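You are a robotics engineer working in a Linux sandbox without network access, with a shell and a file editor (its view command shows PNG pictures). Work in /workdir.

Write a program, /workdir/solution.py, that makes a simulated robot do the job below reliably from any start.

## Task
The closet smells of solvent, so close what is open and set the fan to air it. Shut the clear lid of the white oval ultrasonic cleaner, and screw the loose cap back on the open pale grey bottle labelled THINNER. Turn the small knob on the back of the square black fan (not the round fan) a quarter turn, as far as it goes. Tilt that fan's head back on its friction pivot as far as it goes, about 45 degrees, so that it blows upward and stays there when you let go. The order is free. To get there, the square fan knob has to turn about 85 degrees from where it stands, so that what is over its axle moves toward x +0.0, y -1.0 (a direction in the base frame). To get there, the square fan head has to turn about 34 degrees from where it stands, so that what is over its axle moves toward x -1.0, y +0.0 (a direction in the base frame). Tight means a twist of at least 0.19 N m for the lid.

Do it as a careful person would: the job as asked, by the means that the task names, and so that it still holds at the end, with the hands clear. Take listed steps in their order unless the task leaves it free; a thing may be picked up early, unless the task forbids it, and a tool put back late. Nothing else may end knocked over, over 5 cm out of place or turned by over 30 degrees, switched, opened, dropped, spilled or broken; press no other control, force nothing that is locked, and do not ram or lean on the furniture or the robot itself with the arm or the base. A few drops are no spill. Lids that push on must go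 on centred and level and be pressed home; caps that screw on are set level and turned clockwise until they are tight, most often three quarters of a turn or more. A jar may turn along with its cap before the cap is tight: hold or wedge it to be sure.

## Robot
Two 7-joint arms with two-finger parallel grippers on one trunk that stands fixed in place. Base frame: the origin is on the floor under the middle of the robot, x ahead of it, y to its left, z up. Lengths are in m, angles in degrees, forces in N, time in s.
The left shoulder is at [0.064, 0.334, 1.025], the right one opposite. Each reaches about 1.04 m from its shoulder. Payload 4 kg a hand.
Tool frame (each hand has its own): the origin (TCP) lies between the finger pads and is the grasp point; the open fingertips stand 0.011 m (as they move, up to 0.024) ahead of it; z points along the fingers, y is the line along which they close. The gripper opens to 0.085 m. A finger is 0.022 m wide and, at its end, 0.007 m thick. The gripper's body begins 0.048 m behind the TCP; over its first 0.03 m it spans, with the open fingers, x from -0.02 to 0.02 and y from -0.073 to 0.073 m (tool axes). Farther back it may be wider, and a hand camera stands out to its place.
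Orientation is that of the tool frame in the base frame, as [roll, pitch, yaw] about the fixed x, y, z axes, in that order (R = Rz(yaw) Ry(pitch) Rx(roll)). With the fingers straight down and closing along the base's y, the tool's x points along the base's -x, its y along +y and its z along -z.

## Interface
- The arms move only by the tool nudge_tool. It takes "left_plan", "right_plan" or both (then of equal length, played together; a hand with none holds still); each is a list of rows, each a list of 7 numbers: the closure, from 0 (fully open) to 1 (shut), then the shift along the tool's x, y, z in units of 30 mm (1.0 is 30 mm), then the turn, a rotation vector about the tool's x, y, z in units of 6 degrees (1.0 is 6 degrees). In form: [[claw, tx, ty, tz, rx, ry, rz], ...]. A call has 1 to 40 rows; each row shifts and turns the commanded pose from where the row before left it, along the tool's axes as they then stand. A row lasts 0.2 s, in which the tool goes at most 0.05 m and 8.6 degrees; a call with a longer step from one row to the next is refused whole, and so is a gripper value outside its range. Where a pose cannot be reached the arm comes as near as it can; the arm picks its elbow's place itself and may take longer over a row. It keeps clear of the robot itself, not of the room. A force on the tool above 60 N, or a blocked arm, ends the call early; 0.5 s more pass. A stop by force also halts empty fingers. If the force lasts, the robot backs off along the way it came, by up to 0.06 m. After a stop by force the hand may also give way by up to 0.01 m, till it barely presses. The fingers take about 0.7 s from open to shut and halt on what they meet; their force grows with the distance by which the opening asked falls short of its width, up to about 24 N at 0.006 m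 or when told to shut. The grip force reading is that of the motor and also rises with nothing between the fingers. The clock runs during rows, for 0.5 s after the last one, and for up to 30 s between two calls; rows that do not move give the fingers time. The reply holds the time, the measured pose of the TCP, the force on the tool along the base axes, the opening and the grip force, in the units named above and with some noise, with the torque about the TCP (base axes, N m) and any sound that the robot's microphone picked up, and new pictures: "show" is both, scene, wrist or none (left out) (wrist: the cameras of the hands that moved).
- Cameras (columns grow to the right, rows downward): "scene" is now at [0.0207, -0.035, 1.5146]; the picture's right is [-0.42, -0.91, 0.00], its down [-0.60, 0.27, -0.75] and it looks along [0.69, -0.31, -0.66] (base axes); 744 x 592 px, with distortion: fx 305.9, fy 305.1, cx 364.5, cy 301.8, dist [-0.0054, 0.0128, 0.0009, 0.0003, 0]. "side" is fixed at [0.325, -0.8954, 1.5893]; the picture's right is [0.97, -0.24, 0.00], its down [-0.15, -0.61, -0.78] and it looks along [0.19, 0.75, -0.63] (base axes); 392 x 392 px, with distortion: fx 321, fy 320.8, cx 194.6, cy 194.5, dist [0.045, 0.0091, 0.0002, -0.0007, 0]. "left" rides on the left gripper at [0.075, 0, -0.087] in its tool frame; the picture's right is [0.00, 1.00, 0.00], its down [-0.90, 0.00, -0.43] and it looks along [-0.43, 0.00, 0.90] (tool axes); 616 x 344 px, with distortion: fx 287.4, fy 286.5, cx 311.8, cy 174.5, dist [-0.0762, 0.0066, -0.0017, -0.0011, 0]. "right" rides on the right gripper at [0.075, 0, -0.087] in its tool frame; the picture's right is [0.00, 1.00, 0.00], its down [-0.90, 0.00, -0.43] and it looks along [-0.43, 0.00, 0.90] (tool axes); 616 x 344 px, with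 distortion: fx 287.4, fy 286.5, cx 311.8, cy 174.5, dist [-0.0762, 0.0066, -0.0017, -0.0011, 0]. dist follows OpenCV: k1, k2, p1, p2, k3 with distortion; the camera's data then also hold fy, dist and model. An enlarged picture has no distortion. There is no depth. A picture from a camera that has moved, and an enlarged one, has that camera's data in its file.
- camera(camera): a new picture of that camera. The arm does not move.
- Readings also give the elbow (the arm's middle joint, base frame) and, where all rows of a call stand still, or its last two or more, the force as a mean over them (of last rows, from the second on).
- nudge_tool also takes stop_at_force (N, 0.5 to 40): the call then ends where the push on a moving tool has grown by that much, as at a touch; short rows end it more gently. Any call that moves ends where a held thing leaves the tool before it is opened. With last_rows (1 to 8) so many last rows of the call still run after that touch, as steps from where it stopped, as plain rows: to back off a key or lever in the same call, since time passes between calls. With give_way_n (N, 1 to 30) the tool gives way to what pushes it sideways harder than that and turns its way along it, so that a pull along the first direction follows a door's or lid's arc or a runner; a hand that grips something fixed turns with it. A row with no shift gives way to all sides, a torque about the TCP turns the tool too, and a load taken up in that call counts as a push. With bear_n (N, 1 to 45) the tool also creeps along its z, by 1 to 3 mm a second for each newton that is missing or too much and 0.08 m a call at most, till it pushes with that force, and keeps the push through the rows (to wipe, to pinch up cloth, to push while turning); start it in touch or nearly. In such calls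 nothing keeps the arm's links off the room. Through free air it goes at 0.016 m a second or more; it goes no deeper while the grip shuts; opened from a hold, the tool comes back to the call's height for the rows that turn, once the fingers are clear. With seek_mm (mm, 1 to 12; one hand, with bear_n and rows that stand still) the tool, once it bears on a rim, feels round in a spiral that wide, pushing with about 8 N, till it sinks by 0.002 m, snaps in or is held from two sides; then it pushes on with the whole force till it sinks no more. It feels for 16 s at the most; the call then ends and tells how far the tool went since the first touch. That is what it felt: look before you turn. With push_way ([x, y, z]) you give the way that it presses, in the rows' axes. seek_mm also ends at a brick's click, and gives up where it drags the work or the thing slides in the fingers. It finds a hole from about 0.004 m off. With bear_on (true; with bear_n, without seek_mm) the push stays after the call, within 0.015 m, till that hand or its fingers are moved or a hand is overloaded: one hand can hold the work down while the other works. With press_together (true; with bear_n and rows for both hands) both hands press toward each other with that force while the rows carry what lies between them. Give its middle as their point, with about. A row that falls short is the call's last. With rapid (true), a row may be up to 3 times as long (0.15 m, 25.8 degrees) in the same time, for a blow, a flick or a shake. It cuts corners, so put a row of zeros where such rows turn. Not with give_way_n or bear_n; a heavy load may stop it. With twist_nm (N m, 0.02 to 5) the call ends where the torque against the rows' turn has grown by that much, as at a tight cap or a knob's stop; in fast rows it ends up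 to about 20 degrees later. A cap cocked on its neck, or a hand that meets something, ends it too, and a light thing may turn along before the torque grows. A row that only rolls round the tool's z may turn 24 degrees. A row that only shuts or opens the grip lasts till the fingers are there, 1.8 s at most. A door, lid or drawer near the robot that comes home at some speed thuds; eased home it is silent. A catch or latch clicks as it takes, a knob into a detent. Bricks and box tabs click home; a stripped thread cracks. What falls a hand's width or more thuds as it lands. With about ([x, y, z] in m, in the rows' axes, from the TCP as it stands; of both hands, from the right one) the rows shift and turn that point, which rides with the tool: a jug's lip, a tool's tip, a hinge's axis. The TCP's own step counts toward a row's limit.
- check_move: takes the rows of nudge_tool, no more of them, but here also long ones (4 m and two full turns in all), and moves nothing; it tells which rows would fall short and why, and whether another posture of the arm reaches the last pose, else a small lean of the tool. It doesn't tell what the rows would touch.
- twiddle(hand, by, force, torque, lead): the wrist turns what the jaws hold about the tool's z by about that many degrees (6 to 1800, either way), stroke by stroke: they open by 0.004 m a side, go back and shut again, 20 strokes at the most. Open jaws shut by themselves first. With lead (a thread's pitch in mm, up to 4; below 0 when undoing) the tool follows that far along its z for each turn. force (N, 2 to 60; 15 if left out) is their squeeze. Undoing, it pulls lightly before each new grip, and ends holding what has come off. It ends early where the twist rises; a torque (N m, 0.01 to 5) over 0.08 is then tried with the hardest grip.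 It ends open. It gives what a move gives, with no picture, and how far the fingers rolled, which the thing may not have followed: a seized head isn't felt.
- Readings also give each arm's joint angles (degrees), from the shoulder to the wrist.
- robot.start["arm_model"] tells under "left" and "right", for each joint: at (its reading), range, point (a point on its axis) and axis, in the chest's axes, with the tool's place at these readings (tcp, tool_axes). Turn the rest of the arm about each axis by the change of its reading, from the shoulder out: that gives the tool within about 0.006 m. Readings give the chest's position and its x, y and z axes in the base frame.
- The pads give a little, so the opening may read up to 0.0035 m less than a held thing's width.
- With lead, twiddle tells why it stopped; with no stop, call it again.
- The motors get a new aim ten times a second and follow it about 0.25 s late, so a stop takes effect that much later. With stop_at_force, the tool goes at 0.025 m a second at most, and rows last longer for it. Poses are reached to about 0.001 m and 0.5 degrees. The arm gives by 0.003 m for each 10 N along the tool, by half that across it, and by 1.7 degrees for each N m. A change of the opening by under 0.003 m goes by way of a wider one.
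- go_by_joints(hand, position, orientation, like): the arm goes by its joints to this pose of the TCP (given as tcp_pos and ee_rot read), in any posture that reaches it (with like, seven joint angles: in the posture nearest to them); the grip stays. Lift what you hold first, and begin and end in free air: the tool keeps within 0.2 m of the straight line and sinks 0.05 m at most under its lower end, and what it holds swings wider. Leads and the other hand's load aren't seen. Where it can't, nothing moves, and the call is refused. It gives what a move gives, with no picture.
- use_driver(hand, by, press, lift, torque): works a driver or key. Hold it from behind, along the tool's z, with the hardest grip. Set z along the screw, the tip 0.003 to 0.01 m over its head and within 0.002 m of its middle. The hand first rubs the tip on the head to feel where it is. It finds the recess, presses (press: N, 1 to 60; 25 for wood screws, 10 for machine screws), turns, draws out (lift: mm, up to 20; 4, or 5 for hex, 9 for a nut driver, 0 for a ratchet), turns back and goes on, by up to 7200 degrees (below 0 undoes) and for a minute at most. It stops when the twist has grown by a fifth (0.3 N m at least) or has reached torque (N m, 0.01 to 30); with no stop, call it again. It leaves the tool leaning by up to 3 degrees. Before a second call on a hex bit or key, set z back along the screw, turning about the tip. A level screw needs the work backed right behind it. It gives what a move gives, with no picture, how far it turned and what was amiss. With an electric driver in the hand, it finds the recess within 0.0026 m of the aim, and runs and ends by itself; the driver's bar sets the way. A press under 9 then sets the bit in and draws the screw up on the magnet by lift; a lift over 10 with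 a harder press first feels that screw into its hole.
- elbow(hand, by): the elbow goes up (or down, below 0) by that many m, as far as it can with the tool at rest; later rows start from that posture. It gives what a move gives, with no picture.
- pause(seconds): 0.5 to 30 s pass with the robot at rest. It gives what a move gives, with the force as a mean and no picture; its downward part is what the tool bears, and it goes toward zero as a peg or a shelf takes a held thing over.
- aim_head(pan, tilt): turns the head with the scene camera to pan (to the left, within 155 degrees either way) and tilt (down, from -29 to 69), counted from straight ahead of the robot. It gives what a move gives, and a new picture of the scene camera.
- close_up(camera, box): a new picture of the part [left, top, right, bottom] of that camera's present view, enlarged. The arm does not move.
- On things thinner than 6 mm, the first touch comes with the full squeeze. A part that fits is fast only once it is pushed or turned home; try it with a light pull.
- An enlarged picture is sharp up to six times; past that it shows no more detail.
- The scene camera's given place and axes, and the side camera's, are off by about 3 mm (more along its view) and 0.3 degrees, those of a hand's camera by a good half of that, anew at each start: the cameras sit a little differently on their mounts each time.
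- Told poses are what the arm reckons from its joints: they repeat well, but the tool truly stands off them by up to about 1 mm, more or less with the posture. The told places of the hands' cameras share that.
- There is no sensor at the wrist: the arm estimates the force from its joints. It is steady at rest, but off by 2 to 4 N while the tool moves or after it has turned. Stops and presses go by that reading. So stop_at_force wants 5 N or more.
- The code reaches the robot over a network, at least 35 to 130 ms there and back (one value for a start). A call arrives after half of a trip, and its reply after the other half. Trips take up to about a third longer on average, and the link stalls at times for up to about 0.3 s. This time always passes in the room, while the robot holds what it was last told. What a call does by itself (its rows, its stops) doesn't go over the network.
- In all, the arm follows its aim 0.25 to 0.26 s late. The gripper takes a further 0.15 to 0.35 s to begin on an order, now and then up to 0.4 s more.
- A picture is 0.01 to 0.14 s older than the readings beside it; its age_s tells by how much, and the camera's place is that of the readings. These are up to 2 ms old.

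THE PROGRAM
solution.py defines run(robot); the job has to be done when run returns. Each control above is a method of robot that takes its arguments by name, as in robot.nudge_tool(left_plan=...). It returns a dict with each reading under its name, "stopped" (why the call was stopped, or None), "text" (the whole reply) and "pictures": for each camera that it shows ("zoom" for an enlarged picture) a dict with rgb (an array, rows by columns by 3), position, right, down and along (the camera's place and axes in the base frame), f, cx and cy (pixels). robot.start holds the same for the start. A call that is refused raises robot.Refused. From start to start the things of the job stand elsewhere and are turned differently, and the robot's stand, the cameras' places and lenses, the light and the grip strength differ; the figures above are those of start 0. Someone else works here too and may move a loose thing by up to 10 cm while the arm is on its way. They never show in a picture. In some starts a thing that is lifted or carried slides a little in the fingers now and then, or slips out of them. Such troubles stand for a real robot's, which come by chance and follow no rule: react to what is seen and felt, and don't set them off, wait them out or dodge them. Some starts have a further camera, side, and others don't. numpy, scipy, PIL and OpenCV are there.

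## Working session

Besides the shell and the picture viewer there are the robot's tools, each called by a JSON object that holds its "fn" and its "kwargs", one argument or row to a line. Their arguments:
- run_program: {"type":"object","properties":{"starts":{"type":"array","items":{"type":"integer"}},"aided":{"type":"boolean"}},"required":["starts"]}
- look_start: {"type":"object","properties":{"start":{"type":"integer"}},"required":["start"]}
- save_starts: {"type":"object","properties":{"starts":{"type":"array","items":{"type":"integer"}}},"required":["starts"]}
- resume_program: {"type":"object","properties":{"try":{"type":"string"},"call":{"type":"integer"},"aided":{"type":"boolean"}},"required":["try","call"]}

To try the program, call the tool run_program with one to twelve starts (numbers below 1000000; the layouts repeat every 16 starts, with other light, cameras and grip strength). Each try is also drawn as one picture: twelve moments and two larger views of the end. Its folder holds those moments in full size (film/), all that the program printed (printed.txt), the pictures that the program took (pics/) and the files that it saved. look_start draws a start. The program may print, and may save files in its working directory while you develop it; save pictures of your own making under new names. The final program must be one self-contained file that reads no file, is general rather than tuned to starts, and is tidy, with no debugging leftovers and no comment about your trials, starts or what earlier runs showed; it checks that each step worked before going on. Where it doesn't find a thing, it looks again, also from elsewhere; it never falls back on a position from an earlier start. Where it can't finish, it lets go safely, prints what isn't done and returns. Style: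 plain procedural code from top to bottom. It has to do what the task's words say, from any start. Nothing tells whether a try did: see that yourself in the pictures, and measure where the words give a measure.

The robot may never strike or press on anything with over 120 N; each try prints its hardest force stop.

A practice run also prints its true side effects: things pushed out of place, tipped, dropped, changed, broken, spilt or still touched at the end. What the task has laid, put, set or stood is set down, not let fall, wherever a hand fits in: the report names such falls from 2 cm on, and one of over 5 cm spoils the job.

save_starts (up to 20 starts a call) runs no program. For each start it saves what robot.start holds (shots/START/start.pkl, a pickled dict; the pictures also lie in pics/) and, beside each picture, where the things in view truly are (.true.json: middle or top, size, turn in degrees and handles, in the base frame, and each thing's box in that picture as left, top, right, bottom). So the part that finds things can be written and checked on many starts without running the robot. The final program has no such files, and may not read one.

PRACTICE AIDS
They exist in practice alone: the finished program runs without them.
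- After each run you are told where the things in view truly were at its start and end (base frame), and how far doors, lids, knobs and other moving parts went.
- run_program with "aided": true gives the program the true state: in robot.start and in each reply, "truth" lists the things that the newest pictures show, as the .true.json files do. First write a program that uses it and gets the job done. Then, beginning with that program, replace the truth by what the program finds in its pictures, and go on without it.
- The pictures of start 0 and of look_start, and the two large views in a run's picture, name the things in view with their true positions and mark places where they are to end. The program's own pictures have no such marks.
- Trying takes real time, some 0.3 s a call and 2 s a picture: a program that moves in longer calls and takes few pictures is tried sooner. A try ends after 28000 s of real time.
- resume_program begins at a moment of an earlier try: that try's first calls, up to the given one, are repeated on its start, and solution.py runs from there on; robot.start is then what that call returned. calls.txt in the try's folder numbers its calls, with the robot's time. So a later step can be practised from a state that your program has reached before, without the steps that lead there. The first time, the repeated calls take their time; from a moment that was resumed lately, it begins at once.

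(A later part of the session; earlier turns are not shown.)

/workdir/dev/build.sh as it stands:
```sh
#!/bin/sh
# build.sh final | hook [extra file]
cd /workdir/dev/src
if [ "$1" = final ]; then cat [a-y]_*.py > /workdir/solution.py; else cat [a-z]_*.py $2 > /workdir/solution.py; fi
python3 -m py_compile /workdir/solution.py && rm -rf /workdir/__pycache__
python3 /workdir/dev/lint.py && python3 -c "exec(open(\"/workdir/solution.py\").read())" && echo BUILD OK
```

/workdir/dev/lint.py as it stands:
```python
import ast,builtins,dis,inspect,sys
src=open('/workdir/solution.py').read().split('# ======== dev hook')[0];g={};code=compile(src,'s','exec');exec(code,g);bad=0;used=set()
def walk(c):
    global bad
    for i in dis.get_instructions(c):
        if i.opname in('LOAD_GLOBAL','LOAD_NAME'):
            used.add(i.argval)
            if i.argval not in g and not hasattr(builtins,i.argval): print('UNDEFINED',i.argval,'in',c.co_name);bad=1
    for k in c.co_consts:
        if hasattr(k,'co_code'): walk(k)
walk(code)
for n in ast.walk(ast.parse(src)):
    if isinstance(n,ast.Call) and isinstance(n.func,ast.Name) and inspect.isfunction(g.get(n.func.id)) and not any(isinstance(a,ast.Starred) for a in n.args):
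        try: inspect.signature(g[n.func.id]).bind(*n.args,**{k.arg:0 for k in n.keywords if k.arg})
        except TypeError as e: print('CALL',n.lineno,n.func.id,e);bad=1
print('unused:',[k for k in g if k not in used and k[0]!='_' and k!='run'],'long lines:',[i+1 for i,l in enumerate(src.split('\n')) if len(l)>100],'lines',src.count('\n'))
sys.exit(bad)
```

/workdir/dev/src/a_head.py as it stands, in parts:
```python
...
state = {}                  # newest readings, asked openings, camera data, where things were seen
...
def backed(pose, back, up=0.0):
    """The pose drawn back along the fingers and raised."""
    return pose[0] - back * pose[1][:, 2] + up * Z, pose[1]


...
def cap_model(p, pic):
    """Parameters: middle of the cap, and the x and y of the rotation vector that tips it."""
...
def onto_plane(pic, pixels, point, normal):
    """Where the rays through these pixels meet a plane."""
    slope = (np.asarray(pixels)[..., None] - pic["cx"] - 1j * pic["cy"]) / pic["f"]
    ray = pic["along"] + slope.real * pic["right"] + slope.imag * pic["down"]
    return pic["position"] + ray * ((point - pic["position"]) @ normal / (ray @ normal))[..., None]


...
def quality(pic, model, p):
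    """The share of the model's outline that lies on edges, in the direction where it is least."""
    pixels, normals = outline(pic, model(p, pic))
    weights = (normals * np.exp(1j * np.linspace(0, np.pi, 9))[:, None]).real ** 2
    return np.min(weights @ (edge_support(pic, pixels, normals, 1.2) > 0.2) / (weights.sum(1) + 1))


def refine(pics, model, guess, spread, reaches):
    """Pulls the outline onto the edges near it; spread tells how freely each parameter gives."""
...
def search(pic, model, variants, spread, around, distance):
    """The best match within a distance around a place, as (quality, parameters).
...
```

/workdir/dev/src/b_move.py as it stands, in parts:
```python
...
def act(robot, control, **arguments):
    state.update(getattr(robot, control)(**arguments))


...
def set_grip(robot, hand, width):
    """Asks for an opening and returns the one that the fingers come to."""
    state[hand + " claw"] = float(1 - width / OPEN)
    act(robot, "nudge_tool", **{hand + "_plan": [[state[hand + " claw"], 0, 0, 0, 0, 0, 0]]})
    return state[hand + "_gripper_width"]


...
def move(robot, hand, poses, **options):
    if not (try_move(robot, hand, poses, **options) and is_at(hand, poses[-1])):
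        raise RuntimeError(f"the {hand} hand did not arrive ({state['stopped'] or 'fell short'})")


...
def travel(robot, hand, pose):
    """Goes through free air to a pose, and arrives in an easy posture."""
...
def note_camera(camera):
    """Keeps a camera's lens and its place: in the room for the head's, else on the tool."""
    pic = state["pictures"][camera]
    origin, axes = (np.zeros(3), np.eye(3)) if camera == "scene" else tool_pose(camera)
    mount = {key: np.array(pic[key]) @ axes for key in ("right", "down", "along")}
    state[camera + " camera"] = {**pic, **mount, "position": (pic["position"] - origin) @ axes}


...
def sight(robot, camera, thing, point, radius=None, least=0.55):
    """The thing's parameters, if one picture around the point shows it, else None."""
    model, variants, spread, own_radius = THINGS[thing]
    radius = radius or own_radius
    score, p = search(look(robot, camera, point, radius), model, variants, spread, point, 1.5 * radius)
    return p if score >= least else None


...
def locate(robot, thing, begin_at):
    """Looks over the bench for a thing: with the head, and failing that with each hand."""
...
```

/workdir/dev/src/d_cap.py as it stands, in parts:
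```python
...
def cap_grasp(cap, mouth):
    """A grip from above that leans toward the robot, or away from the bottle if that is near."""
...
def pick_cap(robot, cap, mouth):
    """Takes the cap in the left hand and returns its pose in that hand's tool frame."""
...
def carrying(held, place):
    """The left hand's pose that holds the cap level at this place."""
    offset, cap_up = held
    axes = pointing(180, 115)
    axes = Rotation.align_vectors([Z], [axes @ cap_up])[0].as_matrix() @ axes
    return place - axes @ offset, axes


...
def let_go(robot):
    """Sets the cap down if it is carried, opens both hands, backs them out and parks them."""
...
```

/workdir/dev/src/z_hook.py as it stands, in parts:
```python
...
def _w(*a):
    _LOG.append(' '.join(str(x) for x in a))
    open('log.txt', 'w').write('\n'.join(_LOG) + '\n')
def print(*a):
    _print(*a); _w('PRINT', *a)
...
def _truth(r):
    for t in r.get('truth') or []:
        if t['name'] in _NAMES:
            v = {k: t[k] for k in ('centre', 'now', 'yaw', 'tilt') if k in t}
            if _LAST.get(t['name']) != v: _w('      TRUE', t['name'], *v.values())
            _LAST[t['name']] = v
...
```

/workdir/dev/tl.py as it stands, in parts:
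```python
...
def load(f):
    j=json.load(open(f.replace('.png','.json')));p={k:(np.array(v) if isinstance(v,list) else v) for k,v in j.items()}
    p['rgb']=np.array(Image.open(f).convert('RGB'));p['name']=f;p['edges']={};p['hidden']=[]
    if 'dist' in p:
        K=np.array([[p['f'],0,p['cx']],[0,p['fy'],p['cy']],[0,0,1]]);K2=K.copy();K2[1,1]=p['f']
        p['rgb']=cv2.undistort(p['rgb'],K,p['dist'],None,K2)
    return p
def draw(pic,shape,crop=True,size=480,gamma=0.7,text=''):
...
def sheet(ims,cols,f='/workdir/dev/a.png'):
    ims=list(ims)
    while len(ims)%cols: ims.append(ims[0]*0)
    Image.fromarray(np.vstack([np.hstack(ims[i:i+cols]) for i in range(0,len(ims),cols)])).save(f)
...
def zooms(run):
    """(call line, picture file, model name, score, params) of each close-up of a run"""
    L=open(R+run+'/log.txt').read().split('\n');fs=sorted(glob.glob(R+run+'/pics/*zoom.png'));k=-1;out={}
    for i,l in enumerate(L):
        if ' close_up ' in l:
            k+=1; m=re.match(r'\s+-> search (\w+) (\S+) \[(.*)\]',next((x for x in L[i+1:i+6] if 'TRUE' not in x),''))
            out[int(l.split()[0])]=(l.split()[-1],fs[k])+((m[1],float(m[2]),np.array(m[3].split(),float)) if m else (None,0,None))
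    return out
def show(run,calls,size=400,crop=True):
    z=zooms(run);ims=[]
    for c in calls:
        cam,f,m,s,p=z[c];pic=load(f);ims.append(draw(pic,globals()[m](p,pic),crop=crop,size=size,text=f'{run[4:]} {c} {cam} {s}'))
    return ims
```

{"fn": "run_program", "kwargs": {
  "starts": [1003,2019,30004,4006,50009,6007]
}}

```text
start 1003: the program ran to its end; ended at 333 s after 121 calls; force stops 0; side effects: none; picture: runs/015_start1003/film.png
truly, at the start (base frame, m): ultrasonic cleaner lid middle [0.818, -0.287, 0.99], turned to 94.0 degrees (shut 0.0, open 100.0); thinner bottle middle [0.48, 0.013, 0.894], turned -16.0 degrees; square fan knob middle [0.437, -0.529, 0.936], turned to 0.0 degrees (shut 0.0, open 90.0); square fan head middle [0.472, -0.57, 0.895], turned to 8.0 degrees (shut -30.0, open 45.0); tapered printer hood middle [0.656, 0.032, 1.104], turned -91.0 degrees; support raft middle [0.64, -0.01, 1.294], turned -90.0 degrees; support raft middle [0.62, 0.075, 1.279], turned -90.0 degrees; parts tray middle [0.65, 0.044, 1.277], turned -91.0 degrees; tapered printer clean button middle [0.551, 0.003, 0.849], slid to -0.0 (shut 0.0, open 0.002); tapered printer print button middle [0.552, 0.038, 0.849], slid to -0.0 (shut 0.0, open 0.002); wash jar lid middle [0.622, -0.153, 0.887], turned -90.0 degrees; drill bit card middle [0.755, -0.14, 1.304], turned -90.0 degrees; tapered printer middle [0.656, 0.032, 1.015], turned -91.0 degrees; tapered printer power button middle [0.553, 0.073, 0.849], slid to -0.0 (shut 0.0, open 0.002); lid middle [0.4, 0.06, 0.811], turned -90.0 degrees; dust blower middle [0.484, -0.409, 0.832], turned -152.0 degrees
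truly, at the end (base frame, m): ultrasonic cleaner lid middle [0.748, -0.287, 0.919], turned to -0.0 degrees (shut 0.0, open 100.0); thinner bottle middle [0.481, 0.012, 0.894], turned -18.0 degrees; square fan knob middle [0.416, -0.529, 0.907], turned to 89.9 degrees (shut 0.0, open 90.0); square fan head middle [0.471, -0.567, 0.896], turned to 44.9 degrees (shut -30.0, open 45.0); square fan rotor middle [0.47, -0.567, 0.895], turned to 2040384.1 degrees (shut 0.0, open 360.0); support raft middle [0.665, 0.402, 1.259], turned -86.0 degrees; drying tray middle [0.675, 0.476, 1.235], turned -90.0 degrees; support raft middle [0.65, 0.515, 1.248], turned -86.0 degrees; wrapped screen middle [0.545, 0.465, 0.883], turned -89.0 degrees; printed collar middle [0.446, 0.257, 0.814], turned 10.0 degrees; printed collar middle [0.417, 0.27, 0.809], turned 110.0 degrees; printed turret middle [0.404, 0.243, 0.816], turned -90.0 degrees; wrapped steel tray middle [0.536, 0.47, 0.866], turned -90.0 degrees; printed turret middle [0.439, 0.218, 0.818], turned -40.0 degrees; support raft middle [0.62, 0.075, 1.279], turned -90.0 degrees; printed collar middle [0.391, 0.22, 0.808], turned 160.0 degrees
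truly, parts that move: ultrasonic cleaner lid turns from 0 (shut) to 100 (open) degrees: 94 at the start, -0 to 94 on the way, -0 at the end; square fan knob turns from 0 (shut) to 90 (open) degrees: 0 at the start, 0 to 90 on the way, 89.9 at the end; square fan head turns from -30 (shut) to 45 (open) degrees: 8 at the start, 2.4 to 45 on the way, 44.9 at the end; tapered printer clean button slides from 0 (shut) to 2 (open) mm: -0 at the start, -0 to -0 on the way, -0 at the end; tapered printer print button slides from 0 (shut) to 2 (open) mm: -0 at the start, -0 to -0 on the way, -0 at the end; tapered printer power button slides from 0 (shut) to 2 (open) mm: -0 at the start, -0 to -0 on the way, -0 at the end; ultrasonic cleaner start button slides from 0 (shut) to 2 (open) mm: -0 at the start, -0 to -0 on the way, -0 at the end; air pump power button slides from 0 (shut) to 2 (open) mm: -0 at the start, -0 to -0 on the way, -0 at the end

start 2019: the program ran to its end; ended at 337 s after 121 calls; force stops 0; side effects: none; picture: runs/015_start2019/film.png
truly, at the start (base frame, m): ultrasonic cleaner lid middle [0.918, -0.237, 0.99], turned to 94.0 degrees (shut 0.0, open 100.0); thinner bottle middle [0.567, 0.044, 0.894], turned 134.0 degrees; square fan knob middle [0.537, -0.479, 0.936], turned to 0.0 degrees (shut 0.0, open 90.0); square fan head middle [0.572, -0.52, 0.895], turned to 8.0 degrees (shut -30.0, open 45.0); support raft middle [0.72, 0.125, 1.279], turned -90.0 degrees; support raft middle [0.74, 0.04, 1.294], turned -90.0 degrees; parts tray middle [0.75, 0.094, 1.277], turned -91.0 degrees; tapered printer hood middle [0.756, 0.082, 1.104], turned -91.0 degrees; parts lifter middle [0.504, -0.326, 0.808], turned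 -166.0 degrees; dust blower middle [0.585, -0.359, 0.832], turned -152.0 degrees; yellow tweezers leg middle [0.548, -0.265, 0.808], turned to -0.0 degrees (shut 0.0, open 2.0); lid middle [0.5, 0.11, 0.811], turned -90.0 degrees; tweezers middle [0.544, -0.274, 0.808], turned -146.0 degrees; tweezers middle [0.539, -0.235, 0.808], turned -158.0 degrees; black tweezers leg middle [0.546, -0.226, 0.808], turned to -0.0 degrees (shut 0.0, open 2.0)
truly, at the end (base frame, m): ultrasonic cleaner lid middle [0.848, -0.237, 0.919], turned to -0.0 degrees (shut 0.0, open 100.0); thinner bottle middle [0.565, 0.045, 0.894], turned 130.0 degrees; square fan knob middle [0.516, -0.478, 0.907], turned to 90.0 degrees (shut 0.0, open 90.0); square fan head middle [0.57, -0.517, 0.896], turned to 44.9 degrees (shut -30.0, open 45.0); printed turret middle [0.504, 0.293, 0.816], turned -90.0 degrees; printed collar middle [0.491, 0.27, 0.808], turned 160.0 degrees; lid middle [0.565, 0.045, 0.98], turned -3.0 degrees; printed collar middle [0.517, 0.32, 0.809], turned 110.0 degrees; printed collar middle [0.51, 0.257, 0.812], turned 60.0 degrees; printed collar middle [0.546, 0.307, 0.814], turned 10.0 degrees; printed turret middle [0.539, 0.268, 0.818], turned -40.0 degrees; parts dish middle [0.528, 0.285, 0.808], turned -90.0 degrees; square fan middle [0.569, -0.517, 0.853], turned 92.0 degrees; support raft middle [0.72, 0.125, 1.279], turned -90.0 degrees; support raft middle [0.765, 0.452, 1.259], turned -86.0 degrees; nozzle case middle [0.55, 0.158, 0.808], turned -102.0 degrees
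truly, parts that move: ultrasonic cleaner lid turns from 0 (shut) to 100 (open) degrees: 94 at the start, -0 to 94 on the way, -0 at the end; square fan knob turns from 0 (shut) to 90 (open) degrees: 0 at the start, 0 to 90 on the way, 90 at the end; square fan head turns from -30 (shut) to 45 (open) degrees: 8 at the start, 4.2 to 45 on the way, 44.9 at the end; yellow tweezers leg turns from 0 (shut) to 2 (open) degrees: -0 at the start, -0 to -0 on the way, -0 at the end; black tweezers leg turns from 0 (shut) to 2 (open) degrees: -0 at the start, -0 to -0 on the way, -0 at the end; ultrasonic cleaner start button slides from 0 (shut) to 2 (open) mm: -0 at the start, -0 to -0 on the way, -0 at the end; air pump power button slides from 0 (shut) to 2 (open) mm: -0 at the start, -0 to -0 on the way, -0 at the end; square fan rotor turns from 0 (shut) to 360 (open) degrees: -0 at the start, -0 to 645166 on the way, 645166 at the end

start 30004: the program ran to its end; ended at 338 s after 122 calls; force stops 0; side effects: none; picture: runs/015_start30004/film.png
truly, at the start (base frame, m): ultrasonic cleaner lid middle [0.868, -0.287, 0.99], turned to 94.0 degrees (shut 0.0, open 100.0); thinner bottle middle [0.542, 0.028, 0.894], turned -59.0 degrees; square fan knob middle [0.487, -0.529, 0.936], turned to 0.0 degrees (shut 0.0, open 90.0); square fan head middle [0.522, -0.57, 0.895], turned to 8.0 degrees (shut -30.0, open 45.0); tapered printer hood middle [0.706, 0.032, 1.104], turned -91.0 degrees; support raft middle [0.67, 0.075, 1.279], turned -90.0 degrees; support raft middle [0.69, -0.01, 1.294], turned -90.0 degrees; parts tray middle [0.7, 0.044, 1.277], turned -91.0 degrees; tapered printer clean button middle [0.601, 0.003, 0.849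], slid to -0.0 (shut 0.0, open 0.002); tapered printer print button middle [0.602, 0.038, 0.849], slid to -0.0 (shut 0.0, open 0.002); tapered printer power button middle [0.603, 0.073, 0.849], slid to -0.0 (shut 0.0, open 0.002); lid middle [0.45, 0.06, 0.811], turned -90.0 degrees; wash jar lid middle [0.672, -0.153, 0.887], turned -90.0 degrees; tapered printer middle [0.706, 0.032, 1.015], turned -91.0 degrees; nozzle case middle [0.5, 0.108, 0.808], turned -102.0 degrees; drill bit card middle [0.805, -0.14, 1.304], turned -90.0 degrees
truly, at the end (base frame, m): ultrasonic cleaner lid middle [0.798, -0.287, 0.919], turned to -0.0 degrees (shut 0.0, open 100.0); thinner bottle middle [0.541, 0.031, 0.894], turned -59.0 degrees; square fan knob middle [0.468, -0.528, 0.907], turned to 89.8 degrees (shut 0.0, open 90.0); square fan head middle [0.522, -0.568, 0.896], turned to 44.9 degrees (shut -30.0, open 45.0); square fan rotor middle [0.52, -0.568, 0.895], turned to 2078744.8 degrees (shut 0.0, open 360.0); support raft middle [0.715, 0.402, 1.259], turned -86.0 degrees; printed turret middle [0.454, 0.243, 0.816], turned -90.0 degrees; printed collar middle [0.467, 0.27, 0.809], turned 110.0 degrees; printed collar middle [0.496, 0.257, 0.814], turned 10.0 degrees; printed collar middle [0.441, 0.22, 0.808], turned 160.0 degrees; wrapped screen middle [0.595, 0.465, 0.883], turned -89.0 degrees; printed collar middle [0.46, 0.207, 0.812], turned 60.0 degrees; printed turret middle [0.489, 0.218, 0.818], turned -40.0 degrees; lid middle [0.541, 0.031, 0.98], turned 9.0 degrees; parts dish middle [0.478, 0.235, 0.808], turned -90.0 degrees; drying tray middle [0.725, 0.476, 1.235], turned -90.0 degrees
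truly, parts that move: ultrasonic cleaner lid turns from 0 (shut) to 100 (open) degrees: 94 at the start, -0 to 94 on the way, -0 at the end; square fan knob turns from 0 (shut) to 90 (open) degrees: 0 at the start, 0 to 90 on the way, 89.8 at the end; square fan head turns from -30 (shut) to 45 (open) degrees: 8 at the start, 6 to 45 on the way, 44.9 at the end; tapered printer clean button slides from 0 (shut) to 2 (open) mm: -0 at the start, -0 to -0 on the way, -0 at the end; tapered printer print button slides from 0 (shut) to 2 (open) mm: -0 at the start, -0 to -0 on the way, -0 at the end; tapered printer power button slides from 0 (shut) to 2 (open) mm: -0 at the start, -0 to -0 on the way, -0 at the end; ultrasonic cleaner start button slides from 0 (shut) to 2 (open) mm: -0 at the start, -0 to -0 on the way, -0 at the end; air pump power button slides from 0 (shut) to 2 (open) mm: -0 at the start, -0 to -0 on the way, -0 at the end

start 4006: the program ran to its end; ended at 332 s after 122 calls; force stops 0; side effects: none; picture: runs/015_start4006/film.png
truly, at the start (base frame, m): ultrasonic cleaner lid middle [0.868, -0.237, 0.99], turned to 94.0 degrees (shut 0.0, open 100.0); thinner bottle middle [0.526, 0.041, 0.894], turned 10.0 degrees; square fan knob middle [0.487, -0.479, 0.936], turned to 0.0 degrees (shut 0.0, open 90.0); square fan head middle [0.522, -0.52, 0.895], turned to 8.0 degrees (shut -30.0, open 45.0); support raft middle [0.69, 0.04, 1.294], turned -90.0 degrees; tapered printer hood middle [0.706, 0.082, 1.104], turned -91.0 degrees; support raft middle [0.67, 0.125, 1.279], turned -90.0 degrees; parts tray middle [0.7, 0.094, 1.277], turned -91.0 degrees; wash jar lid middle [0.672, -0.103, 0.887], turned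 -90.0 degrees; tapered printer clean button middle [0.601, 0.053, 0.849], slid to -0.0 (shut 0.0, open 0.002); tapered printer print button middle [0.602, 0.088, 0.849], slid to -0.0 (shut 0.0, open 0.002); plastic scraper middle [0.48, -0.159, 0.808], turned -148.0 degrees; drill bit card middle [0.805, -0.09, 1.304], turned -90.0 degrees; lid middle [0.45, 0.11, 0.811], turned -90.0 degrees; tapered printer power button middle [0.603, 0.123, 0.849], slid to -0.0 (shut 0.0, open 0.002); tapered printer middle [0.706, 0.082, 1.015], turned -91.0 degrees
truly, at the end (base frame, m): ultrasonic cleaner lid middle [0.798, -0.237, 0.919], turned to -0.0 degrees (shut 0.0, open 100.0); thinner bottle middle [0.529, 0.041, 0.894], turned 9.0 degrees; square fan knob middle [0.465, -0.478, 0.907], turned to 90.0 degrees (shut 0.0, open 90.0); square fan head middle [0.518, -0.518, 0.896], turned to 44.9 degrees (shut -30.0, open 45.0); square fan rotor middle [0.517, -0.518, 0.895], turned to 2048045.2 degrees (shut 0.0, open 360.0); printed turret middle [0.454, 0.293, 0.816], turned -90.0 degrees; printed collar middle [0.467, 0.32, 0.809], turned 110.0 degrees; printed collar middle [0.441, 0.27, 0.808], turned 160.0 degrees; printed collar middle [0.496, 0.307, 0.814], turned 10.0 degrees; printed collar middle [0.46, 0.257, 0.812], turned 60.0 degrees; lid middle [0.529, 0.041, 0.981], turned 0.0 degrees; printed turret middle [0.489, 0.268, 0.818], turned -40.0 degrees; parts dish middle [0.478, 0.285, 0.808], turned -90.0 degrees; support raft middle [0.67, 0.125, 1.279], turned -90.0 degrees; support raft middle [0.715, 0.452, 1.259], turned -86.0 degrees; square fan middle [0.517, -0.518, 0.853], turned 92.0 degrees
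truly, parts that move: ultrasonic cleaner lid turns from 0 (shut) to 100 (open) degrees: 94 at the start, -0 to 94 on the way, -0 at the end; square fan knob turns from 0 (shut) to 90 (open) degrees: 0 at the start, 0 to 90 on the way, 90 at the end; square fan head turns from -30 (shut) to 45 (open) degrees: 8 at the start, 4.9 to 45 on the way, 44.9 at the end; tapered printer clean button slides from 0 (shut) to 2 (open) mm: -0 at the start, -0 to -0 on the way, -0 at the end; tapered printer print button slides from 0 (shut) to 2 (open) mm: -0 at the start, -0 to -0 on the way, -0 at the end; tapered printer power button slides from 0 (shut) to 2 (open) mm: -0 at the start, -0 to -0 on the way, -0 at the end; ultrasonic cleaner start button slides from 0 (shut) to 2 (open) mm: -0 at the start, -0 to -0 on the way, -0 at the end; air pump power button slides from 0 (shut) to 2 (open) mm: -0 at the start, -0 to -0 on the way, -0 at the end

start 50009: the program ran to its end; ended at 334 s after 121 calls; force stops 0; side effects: none; picture: runs/015_start50009/film.png
truly, at the start (base frame, m): ultrasonic cleaner lid middle [0.869, -0.237, 0.99], turned to 94.0 degrees (shut 0.0, open 100.0); thinner bottle middle [0.534, 0.04, 0.894], turned -108.0 degrees; square fan knob middle [0.487, -0.479, 0.936], turned to 0.0 degrees (shut 0.0, open 90.0); square fan head middle [0.522, -0.52, 0.895], turned to 8.0 degrees (shut -30.0, open 45.0); support raft middle [0.69, 0.04, 1.294], turned -90.0 degrees; tapered printer hood middle [0.706, 0.082, 1.104], turned -91.0 degrees; support raft middle [0.67, 0.125, 1.279], turned -90.0 degrees; parts tray middle [0.7, 0.094, 1.277], turned -91.0 degrees; dust blower middle [0.535, -0.358, 0.832], turned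 -152.0 degrees; tapered printer clean button middle [0.601, 0.053, 0.849], slid to -0.0 (shut 0.0, open 0.002); wash jar lid middle [0.672, -0.103, 0.887], turned -90.0 degrees; nozzle gauge middle [0.658, -0.362, 0.894], turned -62.0 degrees; tapered printer print button middle [0.602, 0.088, 0.849], slid to -0.0 (shut 0.0, open 0.002); parts lifter middle [0.454, -0.326, 0.808], turned -166.0 degrees; square fan middle [0.52, -0.52, 0.853], turned 90.0 degrees; lid middle [0.45, 0.11, 0.811], turned -90.0 degrees
truly, at the end (base frame, m): ultrasonic cleaner lid middle [0.798, -0.237, 0.919], turned to -0.0 degrees (shut 0.0, open 100.0); thinner bottle middle [0.534, 0.039, 0.894], turned -105.0 degrees; square fan knob middle [0.466, -0.477, 0.907], turned to 90.0 degrees (shut 0.0, open 90.0); square fan head middle [0.519, -0.518, 0.896], turned to 44.9 degrees (shut -30.0, open 45.0); square fan rotor middle [0.518, -0.518, 0.895], turned to 2060954.2 degrees (shut 0.0, open 360.0); printed turret middle [0.454, 0.293, 0.816], turned -90.0 degrees; printed collar middle [0.467, 0.32, 0.809], turned 110.0 degrees; printed collar middle [0.441, 0.27, 0.808], turned 160.0 degrees; printed collar middle [0.496, 0.307, 0.814], turned 10.0 degrees; printed collar middle [0.46, 0.257, 0.812], turned 60.0 degrees; printed turret middle [0.489, 0.268, 0.818], turned -40.0 degrees; lid middle [0.534, 0.039, 0.981], turned 4.0 degrees; parts dish middle [0.478, 0.285, 0.808], turned -90.0 degrees; support raft middle [0.67, 0.125, 1.279], turned -90.0 degrees; support raft middle [0.715, 0.452, 1.259], turned -86.0 degrees; square fan middle [0.518, -0.518, 0.853], turned 91.0 degrees
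truly, parts that move: ultrasonic cleaner lid turns from 0 (shut) to 100 (open) degrees: 94 at the start, -0 to 94 on the way, -0 at the end; square fan knob turns from 0 (shut) to 90 (open) degrees: 0 at the start, 0 to 90 on the way, 90 at the end; square fan head turns from -30 (shut) to 45 (open) degrees: 8 at the start, 4.5 to 45 on the way, 44.9 at the end; tapered printer clean button slides from 0 (shut) to 2 (open) mm: -0 at the start, -0 to -0 on the way, -0 at the end; tapered printer print button slides from 0 (shut) to 2 (open) mm: -0 at the start, -0 to -0 on the way, -0 at the end; ultrasonic cleaner start button slides from 0 (shut) to 2 (open) mm: -0 at the start, -0 to -0 on the way, -0 at the end; air pump power button slides from 0 (shut) to 2 (open) mm: -0 at the start, -0 to -0 on the way, -0 at the end; airbrush trigger slides from 0 (shut) to 3 (open) mm: -0 at the start, -0 to -0 on the way, -0 at the end

start 6007: the program ran to its end; ended at 345 s after 125 calls; force stops 0; side effects: none; picture: runs/015_start6007/film.png
truly, at the start (base frame, m): ultrasonic cleaner lid middle [0.918, -0.287, 0.99], turned to 94.0 degrees (shut 0.0, open 100.0); thinner bottle middle [0.563, 0.007, 0.894], turned -78.0 degrees; square fan knob middle [0.537, -0.529, 0.936], turned to 0.0 degrees (shut 0.0, open 90.0); square fan head middle [0.572, -0.57, 0.895], turned to 8.0 degrees (shut -30.0, open 45.0); support raft middle [0.72, 0.075, 1.279], turned -90.0 degrees; tapered printer hood middle [0.756, 0.032, 1.104], turned -91.0 degrees; support raft middle [0.74, -0.01, 1.294], turned -90.0 degrees; parts tray middle [0.75, 0.044, 1.277], turned -91.0 degrees; lid middle [0.5, 0.06, 0.811], turned -90.0 degrees; tapered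 printer clean button middle [0.651, 0.003, 0.849], slid to -0.0 (shut 0.0, open 0.002); tapered printer print button middle [0.652, 0.038, 0.849], slid to -0.0 (shut 0.0, open 0.002); tapered printer power button middle [0.653, 0.073, 0.849], slid to -0.0 (shut 0.0, open 0.002); nozzle case middle [0.55, 0.108, 0.808], turned -102.0 degrees; parts lifter middle [0.504, -0.376, 0.808], turned -166.0 degrees; dust blower middle [0.584, -0.409, 0.832], turned -152.0 degrees; square fan middle [0.57, -0.57, 0.853], turned 90.0 degrees
truly, at the end (base frame, m): ultrasonic cleaner lid middle [0.848, -0.287, 0.919], turned to -0.0 degrees (shut 0.0, open 100.0); thinner bottle middle [0.56, 0.006, 0.894], turned -78.0 degrees; square fan knob middle [0.516, -0.528, 0.907], turned to 90.0 degrees (shut 0.0, open 90.0); square fan head middle [0.569, -0.568, 0.896], turned to 44.9 degrees (shut -30.0, open 45.0); square fan rotor middle [0.568, -0.568, 0.895], turned to 2120832.6 degrees (shut 0.0, open 360.0); printed turret middle [0.504, 0.243, 0.816], turned -90.0 degrees; printed collar middle [0.517, 0.27, 0.809], turned 110.0 degrees; printed collar middle [0.491, 0.22, 0.808], turned 160.0 degrees; printed collar middle [0.546, 0.257, 0.814], turned 10.0 degrees; printed collar middle [0.51, 0.207, 0.812], turned 60.0 degrees; printed turret middle [0.539, 0.218, 0.818], turned -40.0 degrees; parts dish middle [0.528, 0.235, 0.808], turned -90.0 degrees; support raft middle [0.765, 0.402, 1.259], turned -86.0 degrees; lid middle [0.56, 0.006, 0.981], turned 1.0 degrees; wrapped screen middle [0.645, 0.465, 0.883], turned -89.0 degrees; square fan middle [0.568, -0.568, 0.853], turned 91.0 degrees
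truly, parts that move: ultrasonic cleaner lid turns from 0 (shut) to 100 (open) degrees: 94 at the start, -0 to 94 on the way, -0 at the end; square fan knob turns from 0 (shut) to 90 (open) degrees: 0 at the start, 0 to 90 on the way, 90 at the end; square fan head turns from -30 (shut) to 45 (open) degrees: 8 at the start, 5.5 to 45 on the way, 44.9 at the end; tapered printer clean button slides from 0 (shut) to 2 (open) mm: -0 at the start, -0 to -0 on the way, -0 at the end; tapered printer print button slides from 0 (shut) to 2 (open) mm: -0 at the start, -0 to -0 on the way, -0 at the end; tapered printer power button slides from 0 (shut) to 2 (open) mm: -0 at the start, -0 to -0 on the way, -0 at the end; ultrasonic cleaner start button slides from 0 (shut) to 2 (open) mm: -0 at the start, -0 to -0 on the way, -0 at the end; air pump power button slides from 0 (shut) to 2 (open) mm: -0 at the start, -0 to -0 on the way, -0 at the end
```

```bash
cd /workdir/dev; cat > sm.py <<'E'
import sys,re,glob,collections
for d in sorted(glob.glob('/workdir/runs/'+sys.argv[1]+'_*')):
    L=open(d+'/log.txt').read().split('\n');sc=collections.defaultdict(list);cam='';tw=[];ex=[];g=0;k=[]
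    for l in L:
        if ' close_up ' in l: cam=l.split()[-1][0]
        m=re.match(r'\s+-> search (\w+)_model (\S+)',l)
        if m: sc[m[1][:3]+cam.upper()].append(float(m[2]))
        m=re.search(r' w (\S+) (\S+)',l)
        if m: g=max(g,float(m[2]))
        if 'twidd' in l: tw.append(re.search(r'rolled: (\S+)',l)[1][:-2]+('T' if 'torque asked' in l else '('+l.split('stopped:')[1]+')' if 'stopped' in l else ''))
        elif 'stopped' in l: ex.append(l.split()[0]+':'+l.split('stopped')[1].split(':')[1][:25])
        if 'heard' in l: ex.append(l.split()[0]+':'+l.split('heard:')[1][:12])
        if 'PRINT' in l or 'REFUSED' in l: ex.append(l[:170])
        if 'knob_angle' in l: k.append(l.split()[-1])
    print(d[18:],'grip',g,' '.join(f'{a}{min(v):.2f}' for a,v in sc.items()).replace('0.','.'),'knob',*k,'tw',*tw,'|',*ex)
E
python3 sm.py 015; python3 sm.py 013; grep -h measure_over ../runs/015_*/log.txt | sed 's/array//g' | cut -c25-; grep twidd ../runs/015_start30004/log.txt | cut -c1-100
```

```text
start1003 grip 24.2 cleS.68 cleR.90 fanS.95 fanR.93 botS.66 capS.73 capL.72 botR.57 necL.53 necR.65 knob 0.7 88.6 tw 50 50 50 50 50 2T 1T 2T | 16: thud
start2019 grip 26.1 cleS.66 cleR.81 fanS.89 fanR.95 botS.85 capS.79 capL.81 botR.71 necL.68 necR.72 knob 0.3 90.7 tw 50 50 50 50 50 2T 2T 1T | 16: thud
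start30004 grip 33.3 cleS.68 cleR.80 fanS.97 fanR.97 botS.92 capS.85 capL.87 botR.59 necL.93 necR.70 knob -1.2 91.0 tw 50 50 50 50 50 2T 1T 1T | 17: thud 79: the force on the tool ch
start4006 grip 32.1 cleS.65 cleR.84 fanS.89 fanR.94 botS.77 capS.78 capL.78 botR.57 necL.60 necR.64 knob -0.2 90.8 tw 50 50 50 50 50 2T 2T 2T | 17: thud 79: the force on the tool ch
start50009 grip 23.5 cleS.64 cleR.89 fanS.94 fanR.96 botS.86 capS.74 capL.70 botR.65 necL.84 necR.77 knob 2.7 91.6 tw 50 50 50 50 50 2T 2T 2T | 16: thud 78: the force on the tool ch
start6007 grip 35.0 cleS.69 cleR.82 fanS.97 fanR.95 botS.84 capS.77 capL.74 botR.68 necL.90 necR.80 knob 0.0 92.4 tw 50 50 50 50 50 2T 1T 2T | 16: thud 78: the force on the tool ch 82: the force on the tool ch
(([ 0.0044, -0.0018,  0.0157]), ([-0.4214,  0.0015, -0.9069]), ([ 0.0006, -0.0005,  0.0496]))
(([ 0.004 , -0.0016,  0.0165]), ([-0.4203,  0.0002, -0.9074]), ([0.    , 0.0005, 0.0362]))
(([ 0.0028, -0.0003,  0.0167]), ([-0.4245,  0.0073, -0.9054]), ([-0.0002, -0.0002,  0.0502]))
(([ 0.0028, -0.0008,  0.0171]), ([-0.423 ,  0.0048, -0.9061]), ([-0.0004, -0.0001,  0.0364]))
(([ 0.0034, -0.0002,  0.0146]), ([-0.4213,  0.0043, -0.9069]), ([-0.0028,  0.0027,  0.0506]))
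(([0.0031, 0.0001, 0.0147]), ([-0.4213,  0.0018, -0.9069]), ([-0.0001, -0.0001,  0.0358]))
(([ 0.0016, -0.0018,  0.016 ]), ([-0.4192, -0.0006, -0.9079]), ([0.0021, 0.0006, 0.0492]))
(([ 0.0014, -0.0018,  0.0155]), ([-0.4174,  0.0047, -0.9087]), ([-0.0002,  0.0002,  0.0355]))
(([0.0023, 0.0028, 0.0158]), ([-0.4224,  0.003 , -0.9064]), ([-0.0021,  0.0011,  0.051 ]))
(([0.0019, 0.0023, 0.0167]), ([-0.4213, -0.0008, -0.9069]), ([-0.0005, -0.0005,  0.0366]))
(([0.0015, 0.0015, 0.0165]), ([-0.4115,  0.0024, -0.9114]), ([-0.0018,  0.0024,  0.0497]))
(([0.0017, 0.0011, 0.0163]), ([-0.4131,  0.0044, -0.9107]), ([-0.0003,  0.0005,  0.0357]))
(([0.0022, 0.0013, 0.0163]), ([-0.4143,  0.0006, -0.9101]), ([-0.    ,  0.0013,  0.0356]))
96 twidd l 0 t 235.2 p [0.5176, 0.0309, 0.9973] r [179.8, 0.1, 168.1] F [0.1, -1.5, -1.9] Mz 0.04 0.
98 twidd l 0 t 243.5 p [0.5172, 0.0301, 0.998] r [179.2, 0.2, 168.1] F [-0.5, -1.5, -1.5] Mz -0.01 0
100 twidd l 0 t 251.6 p [0.5174, 0.03, 0.9982] r [-179.8, -0.2, 167.7] F [0.1, -1.7, -1.3] Mz -0.04 
102 twidd l 0 t 260.5 p [0.5178, 0.0304, 0.9973] r [-179.9, 0.1, 168.0] F [0.7, -1.6, -2.7] Mz 0.04 
104 twidd l 0 t 269.3 p [0.5175, 0.0296, 0.9981] r [179.8, 0.0, 168.3] F [0.1, -1.9, -1.2] Mz -0.08 
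106 twidd l 0 t 284.0 p [0.5172, 0.0302, 0.9982] r [179.7, -0.1, -152.1] F [-0.5, 0.4, -2.2] Mz -0.0
108 twidd l 0 t 297.6 p [0.5171, 0.0301, 0.9985] r [179.8, 0.0, -144.7] F [-1.8, -0.8, -2.9] Mz -0.0
110 twidd l 0 t 310.5 p [0.5175, 0.0301, 0.9984] r [179.7, -0.1, -145.3] F [-1.9, -0.4, -2.3] Mz -0.Traceback (most recent call last):
  File "/workdir/dev/sm.py", line 11, in <module>
    elif 'stopped' in l: ex.append(l.split()[0]+':'+l.split('stopped')[1].split(':')[1][:25])
                                                    ~~~~~~~~~~~~~~~~~~~~~~~~~~~~~~~~^^^
IndexError: list index out of range
```

```bash
cd /workdir/dev; python3 - <<'E'
s=open('sm.py').read()
s=s.replace("l.split('stopped')[1].split(':')[1][:25]","l.split('stopped')[1].split(':')[-1][:22]")
s=s.replace("        m=re.search(r' w ","        if m and m[1]=='cap' and '[' in l: caps.append('%.2f,%.2f'%tuple(map(float,l[l.index('[')+1:].split()[:2])))\n        m=re.search(r' w ").replace("g=0;","g=0;caps=[];").replace("'|',*ex","'cap',*dict.fromkeys(caps),'|',*ex")
open('sm.py','w').write(s)
E
python3 sm.py 015 | sed 's/grip.* cap / /'; python3 sm.py 013;  grep -h "TRUE lid" ../runs/013_*/log.txt | awk '$5+0>1.0' | awk '{print $6,$7}' | uniq -c | tr '\n' ';'
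```

```text
start1003  0.40,0.06 0.46,0.01 | 16: thud
start2019  0.50,0.11 0.54,0.05 | 16: thud
start30004  0.45,0.06 0.52,0.03 | 17: thud 79: the force on the tool
start4006  0.45,0.11 0.50,0.04 | 17: thud 79: the force on the tool
start50009  0.45,0.11 0.51,0.04 | 16: thud 78: the force on the tool
start6007  0.50,0.06 0.54,0.01 | 16: thud 78: the force on the tool 82: the force on the tool
start16 grip 30.2 cleS.77 cleR.83 fanS.97 fanR.93 botS.68 capS.72 capL.77 botR.63 necL.67 necR.79 knob 2.6 90.7 tw 50 50 50 50 50 1T cap 0.45,0.11 0.52,0.06 | 16: thud 75: the force on the tool ['stopped',:', 'text', 'time_s', '
start18 grip 23.0 cleS.68 cleR.83 fanS.97 fanR.93 botS.86 capS.81 capL.79 botR.65 necL.68 necR.80 knob -0.3 91.8 tw 50 50 50 50 50 2T cap 0.46,0.06 0.45,0.06 0.52,0.03 | 16: thud ['stopped',:', 'text', 'time_s', '
start20 grip 30.3 cleS.69 cleR.83 fanS.97 fanR.95 botS.74 capS.79 capL.80 botR.71 necL.59 necR.74 knob -2.4 91.0 tw 50 50 50 50 50 2T cap 0.45,0.06 0.52,0.03 | 16: thud 74: the force on the tool ['stopped',:', 'text', 'time_s', '
start21 grip 28.2 cleS.68 cleR.87 fanS.94 fanR.93 botS.75 capS.76 capL.78 botR.61 necL.48 necR.67 knob -0.3 92.9 tw 50 50 50 50 50 11T 2T cap 0.45,0.06 0.52,-0.01 | 17: thud 76: the force on the tool 80: the force on the tool ['stopped',:', 'text', 'time_s', '
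      1 -90.0 0;      1 -90.0 1;      2 -90.0 0;      3 -90.0 1;      6 -90.0 0;      4 -90.0 1;
```

```bash
cd /workdir/dev; cat > x1.py <<'E'

def _begin(robot):
    state.clear()
    state.update(robot.start, **{"left claw": 0.0, "right claw": 0.0})
    for camera in ("scene", "left", "right"):
        note_camera(camera)
    _truth(robot.start)
    let_go(robot)
def _cap(robot):
    act(robot, "pause", seconds=2)
    act(robot, "camera", camera="scene")
    t = [t for t in state["truth"] if t["name"] == "lid"]
    _w("CAP", t)
    return t[0] if t else None
def run(robot):
    _begin(robot)
    mouth = locate(robot, "bottle", np.array([0.5, 0.05]))[:3]
    cap = locate(robot, "cap", mouth)
    home = cap[:3].copy()
    for h in (0.03, 0.08, 0.15, 0.22, 0.22, None):
        held = pick_cap(robot, cap, mouth)
        move(robot, "left", [carrying(held, home + h * Z if h else mouth + [-0.03, 0.015, 0.05])])
        _w("DROP", h)
        set_grip(robot, "left", 0.036)
        state.pop("cap taken at")
        let_go(robot)
        t = _cap(robot)
        if t is None: return
        cap = np.r_[t["centre"], 0, 0]
        sight(robot, "scene", "cap", cap[:3])
        if t.get("tilt", 0) > 20: 
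            g = cap_grasp(cap, mouth)
            travel(robot, "left", backed(g, 0.06, 0.17)); move(robot, "left", [backed(g, 0.06)])
            sight(robot, "left", "cap", cap[:3])
            return
E
./build.sh hook ../x1.py
```

```text
unused: [] long lines: [241, 349, 404, 410, 442, 451, 563, 671, 672, 705, 761] lines 808
BUILD OK
```

{"fn": "run_program", "kwargs": {
  "starts": [12],
  "aided": true
}}

```text
start 12: the program crashed; ended at 23 s after 11 calls; force stops 0; side effects: none; picture: runs/016_start12/film.png
truly, at the start (base frame, m): ultrasonic cleaner lid middle [0.868, -0.237, 0.99], turned to 94.0 degrees (shut 0.0, open 100.0); thinner bottle middle [0.529, 0.064, 0.894], turned 57.0 degrees; square fan knob middle [0.487, -0.479, 0.936], turned to 0.0 degrees (shut 0.0, open 90.0); square fan head middle [0.522, -0.52, 0.895], turned to 8.0 degrees (shut -30.0, open 45.0); support raft middle [0.69, 0.04, 1.294], turned -90.0 degrees; tapered printer hood middle [0.706, 0.082, 1.104], turned -91.0 degrees; support raft middle [0.67, 0.125, 1.279], turned -90.0 degrees; parts tray middle [0.7, 0.094, 1.277], turned -91.0 degrees; wash jar lid middle [0.672, -0.103, 0.887], turned -90.0 degrees; tapered printer clean button middle [0.601, 0.053, 0.849], slid to -0.0 (shut 0.0, open 0.002); tapered printer print button middle [0.602, 0.088, 0.849], slid to -0.0 (shut 0.0, open 0.002); plastic scraper middle [0.48, -0.159, 0.808], turned -148.0 degrees; drill bit card middle [0.805, -0.09, 1.304], turned -90.0 degrees; lid middle [0.45, 0.11, 0.811], turned -90.0 degrees; tapered printer power button middle [0.603, 0.123, 0.849], slid to -0.0 (shut 0.0, open 0.002); tapered printer middle [0.706, 0.082, 1.015], turned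 -91.0 degrees
truly, at the end (base frame, m): ultrasonic cleaner lid middle [0.868, -0.237, 0.99], turned to 94.0 degrees (shut 0.0, open 100.0); thinner bottle middle [0.529, 0.064, 0.894], turned 57.0 degrees; square fan knob middle [0.487, -0.479, 0.936], turned to 0.0 degrees (shut 0.0, open 90.0); square fan head middle [0.522, -0.52, 0.895], turned to 8.0 degrees (shut -30.0, open 45.0); lid middle [0.45, 0.11, 0.811], turned -90.0 degrees; nozzle case middle [0.5, 0.158, 0.808], turned -102.0 degrees; printed collar middle [0.46, 0.257, 0.812], turned 60.0 degrees; printed paddle middle [0.568, 0.187, 0.808], turned -102.0 degrees; printed collar middle [0.441, 0.27, 0.808], turned 160.0 degrees; printed turret middle [0.489, 0.268, 0.818], turned -40.0 degrees; tapered printer power button middle [0.603, 0.123, 0.849], slid to -0.0 (shut 0.0, open 0.002); tapered printer print button middle [0.602, 0.088, 0.849], slid to -0.0 (shut 0.0, open 0.002); tapered printer clean button middle [0.601, 0.053, 0.849], slid to -0.0 (shut 0.0, open 0.002); printed turret middle [0.454, 0.293, 0.816], turned -90.0 degrees; parts dish middle [0.478, 0.285, 0.808], turned -90.0 degrees; printed collar middle [0.496, 0.307, 0.814], turned 10.0 degrees
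truly, parts that move: ultrasonic cleaner lid turns from 0 (shut) to 100 (open) degrees: 94 at the start, 94 to 94 on the way, 94 at the end; square fan knob turns from 0 (shut) to 90 (open) degrees: 0 at the start, 0 to 0 on the way, 0 at the end; square fan head turns from -30 (shut) to 45 (open) degrees: 8 at the start, 8 to 8 on the way, 8 at the end; tapered printer clean button slides from 0 (shut) to 2 (open) mm: -0 at the start, -0 to -0 on the way, -0 at the end; tapered printer print button slides from 0 (shut) to 2 (open) mm: -0 at the start, -0 to -0 on the way, -0 at the end; tapered printer power button slides from 0 (shut) to 2 (open) mm: -0 at the start, -0 to -0 on the way, -0 at the end
Traceback (most recent call last):
  File "solution.py", line 881, in run
    held = pick_cap(robot, cap, mouth)
  File "solution.py", line 849, in g
    v = f(*a, **k)
  File "solution.py", line 635, in pick_cap
    cap = inspect(robot, "left", "cap", cap[:3], 0.04)
  File "solution.py", line 458, in inspect
    raise RuntimeError(f"the {camera} camera does not show the {thing} where it was")
RuntimeError: the left camera does not show the cap where it was
```

```bash
cd /workdir/runs; grep -E "DROP|CAP|heard|left the" 016_*/log.txt | sed -E 's/ p \[.*q \[[^]]*\]//' | cut -c1-260
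```

```text
(no output)
```

```bash
cd /workdir/dev; grep -e "->" ../runs/016_start12/log.txt; python3 - <<'E'
from tl import *
z=zooms('016_start12');c=list(z);ims=show('016_start12',c[-3:],600,False)
pic=load(z[c[-1]][1]);p=refine([pic],cap_model,np.array([.45,.11,.811,0,0]),[.01,.01,.0005,1,1],(10,7,5,3,2,2));print(p,quality(pic,cap_model,p))
sheet([i[100:500] for i in ims+[draw(pic,cap_model(p,pic),False,600,1)]],2)
E
```

```text
   -> search bottle_model 0.78 [0.5285 0.0668 0.9877 0.    ]
   -> search bottle_model 0.81 [0.5285 0.0669 0.9876 0.    ]
   -> search cap_model 0.84 [ 0.4496  0.1128  0.811  -0.028   0.0558]
   -> search cap_model 0.87 [ 0.4492  0.1126  0.8108  0.2553 -0.0456]
   -> search cap_model 0.54 [ 0.4475  0.1094  0.812  -0.3185  0.4431]
[ 0.4476  0.1094  0.812  -0.3797  0.3741] 0.5392888999835204
```

View /workdir/dev/a.png

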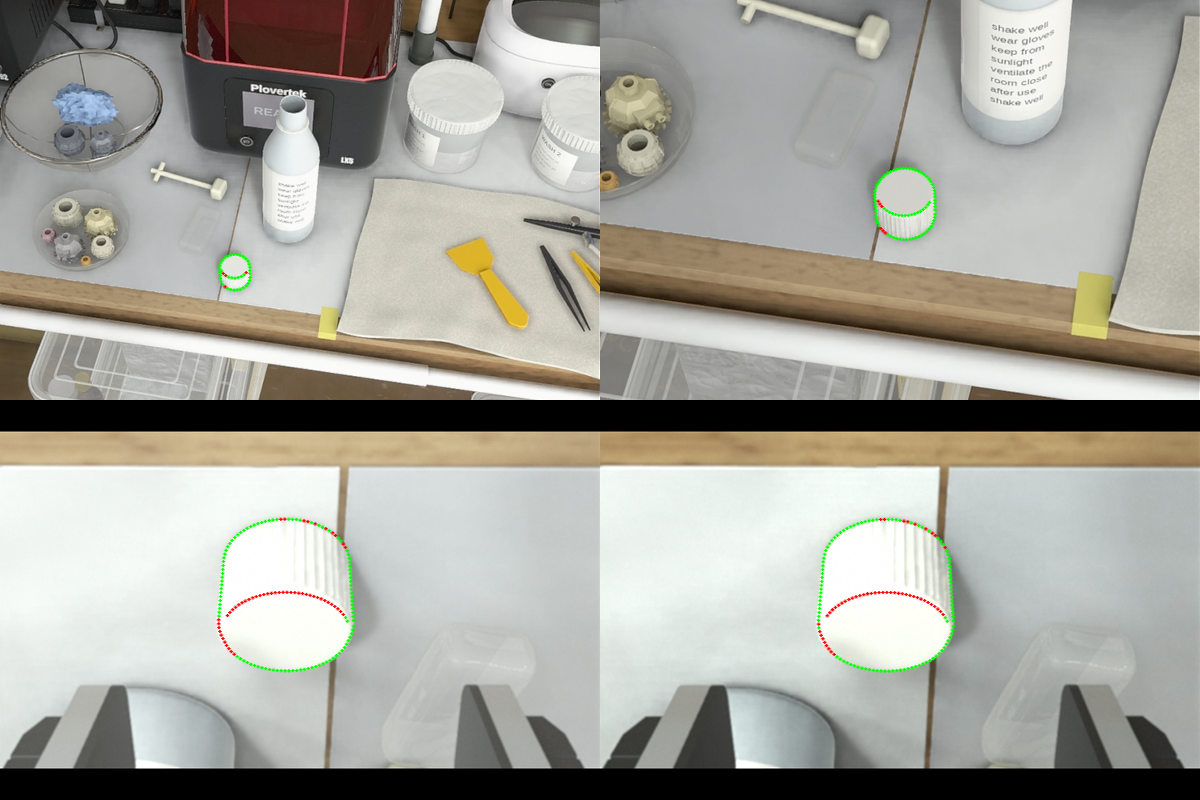

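```bash
cd /workdir/dev; cat > t5.py <<'E'
from tl import *
import collections,os
from multiprocessing import Pool
def job(run):
    out=[];rng=np.random.default_rng(0)
    for c,(cam,f,m,s,p) in zooms(run).items():
        if m not in('cap_model','bottle_model','neck_model'): continue
        pic=load(f);M=globals()[m]
        sp={'cap_model':[.01,.01,.0005,1,1],'bottle_model':[.01,.01,.001,0],'neck_model':[.005,.005,.0005]}[m]
        sil=lambda p,pic:(M(p,pic)[0],[])
        G=[]
        for i in range(60):
            g=p.copy();g[:3]=onto_plane(pic,rng.uniform(0,pic['rgb'].shape[1])+1j*rng.uniform(0,pic['rgb'].shape[0]),p[2]*Z,Z)
            if 0.02<np.linalg.norm(g[:2]-p[:2])<0.3: G.append(g)
        F=[refine([pic],M,g,sp,(8,6,5,4,3,2,2)) for g in G];F=[q for q in F if np.linalg.norm(q[:2]-p[:2])>0.015]
        out.append((m,cam+('Z' if pic['f']>1000 and cam=='scene' else ''),s,quality(pic,sil,p),max([quality(pic,M,q) for q in F]+[0]),max([quality(pic,sil,q) for q in F]+[0])))
    return out
runs=[os.path.basename(d) for d in glob.glob(R+'01[356]_*')]
D=collections.defaultdict(list)
for o in Pool(4).map(job,runs):
    for r in o: D[r[:2]].append(r[2:])
for k,v in D.items(): v=np.array(v);print(k,len(v),'true min full/sil',v[:,:2].min(0).round(2),'false max',v[:,2:].max(0).round(2),'median',np.median(v[:,2:],0).round(2))
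E
nproc; OMP_NUM_THREADS=1 python3 t5.py
```

```text
2
('bottle_model', 'scene') 16 true min full/sil [0.68 0.59] false max [0.28 0.31] median [0.19 0.23]
('bottle_model', 'sceneZ') 22 true min full/sil [0.66 0.66] false max [0.25 0.42] median [0.18 0.24]
('cap_model', 'scene') 11 true min full/sil [0.72 0.79] false max [0.39 0.47] median [0.27 0.31]
('cap_model', 'sceneZ') 11 true min full/sil [0.73 0.79] false max [0.28 0.33] median [0.22 0.28]
('cap_model', 'left') 21 true min full/sil [0.54 0.71] false max [0.26 0.3 ] median [0.16 0.19]
('bottle_model', 'right') 30 true min full/sil [0.57 0.48] false max [0.3  0.37] median [0.22 0.23]
('neck_model', 'left') 22 true min full/sil [0.48 0.28] false max [0.4  0.47] median [0.29 0.33]
('neck_model', 'right') 22 true min full/sil [0.64 0.37] false max [0.3  0.38] median [0.26 0.3 ]
```

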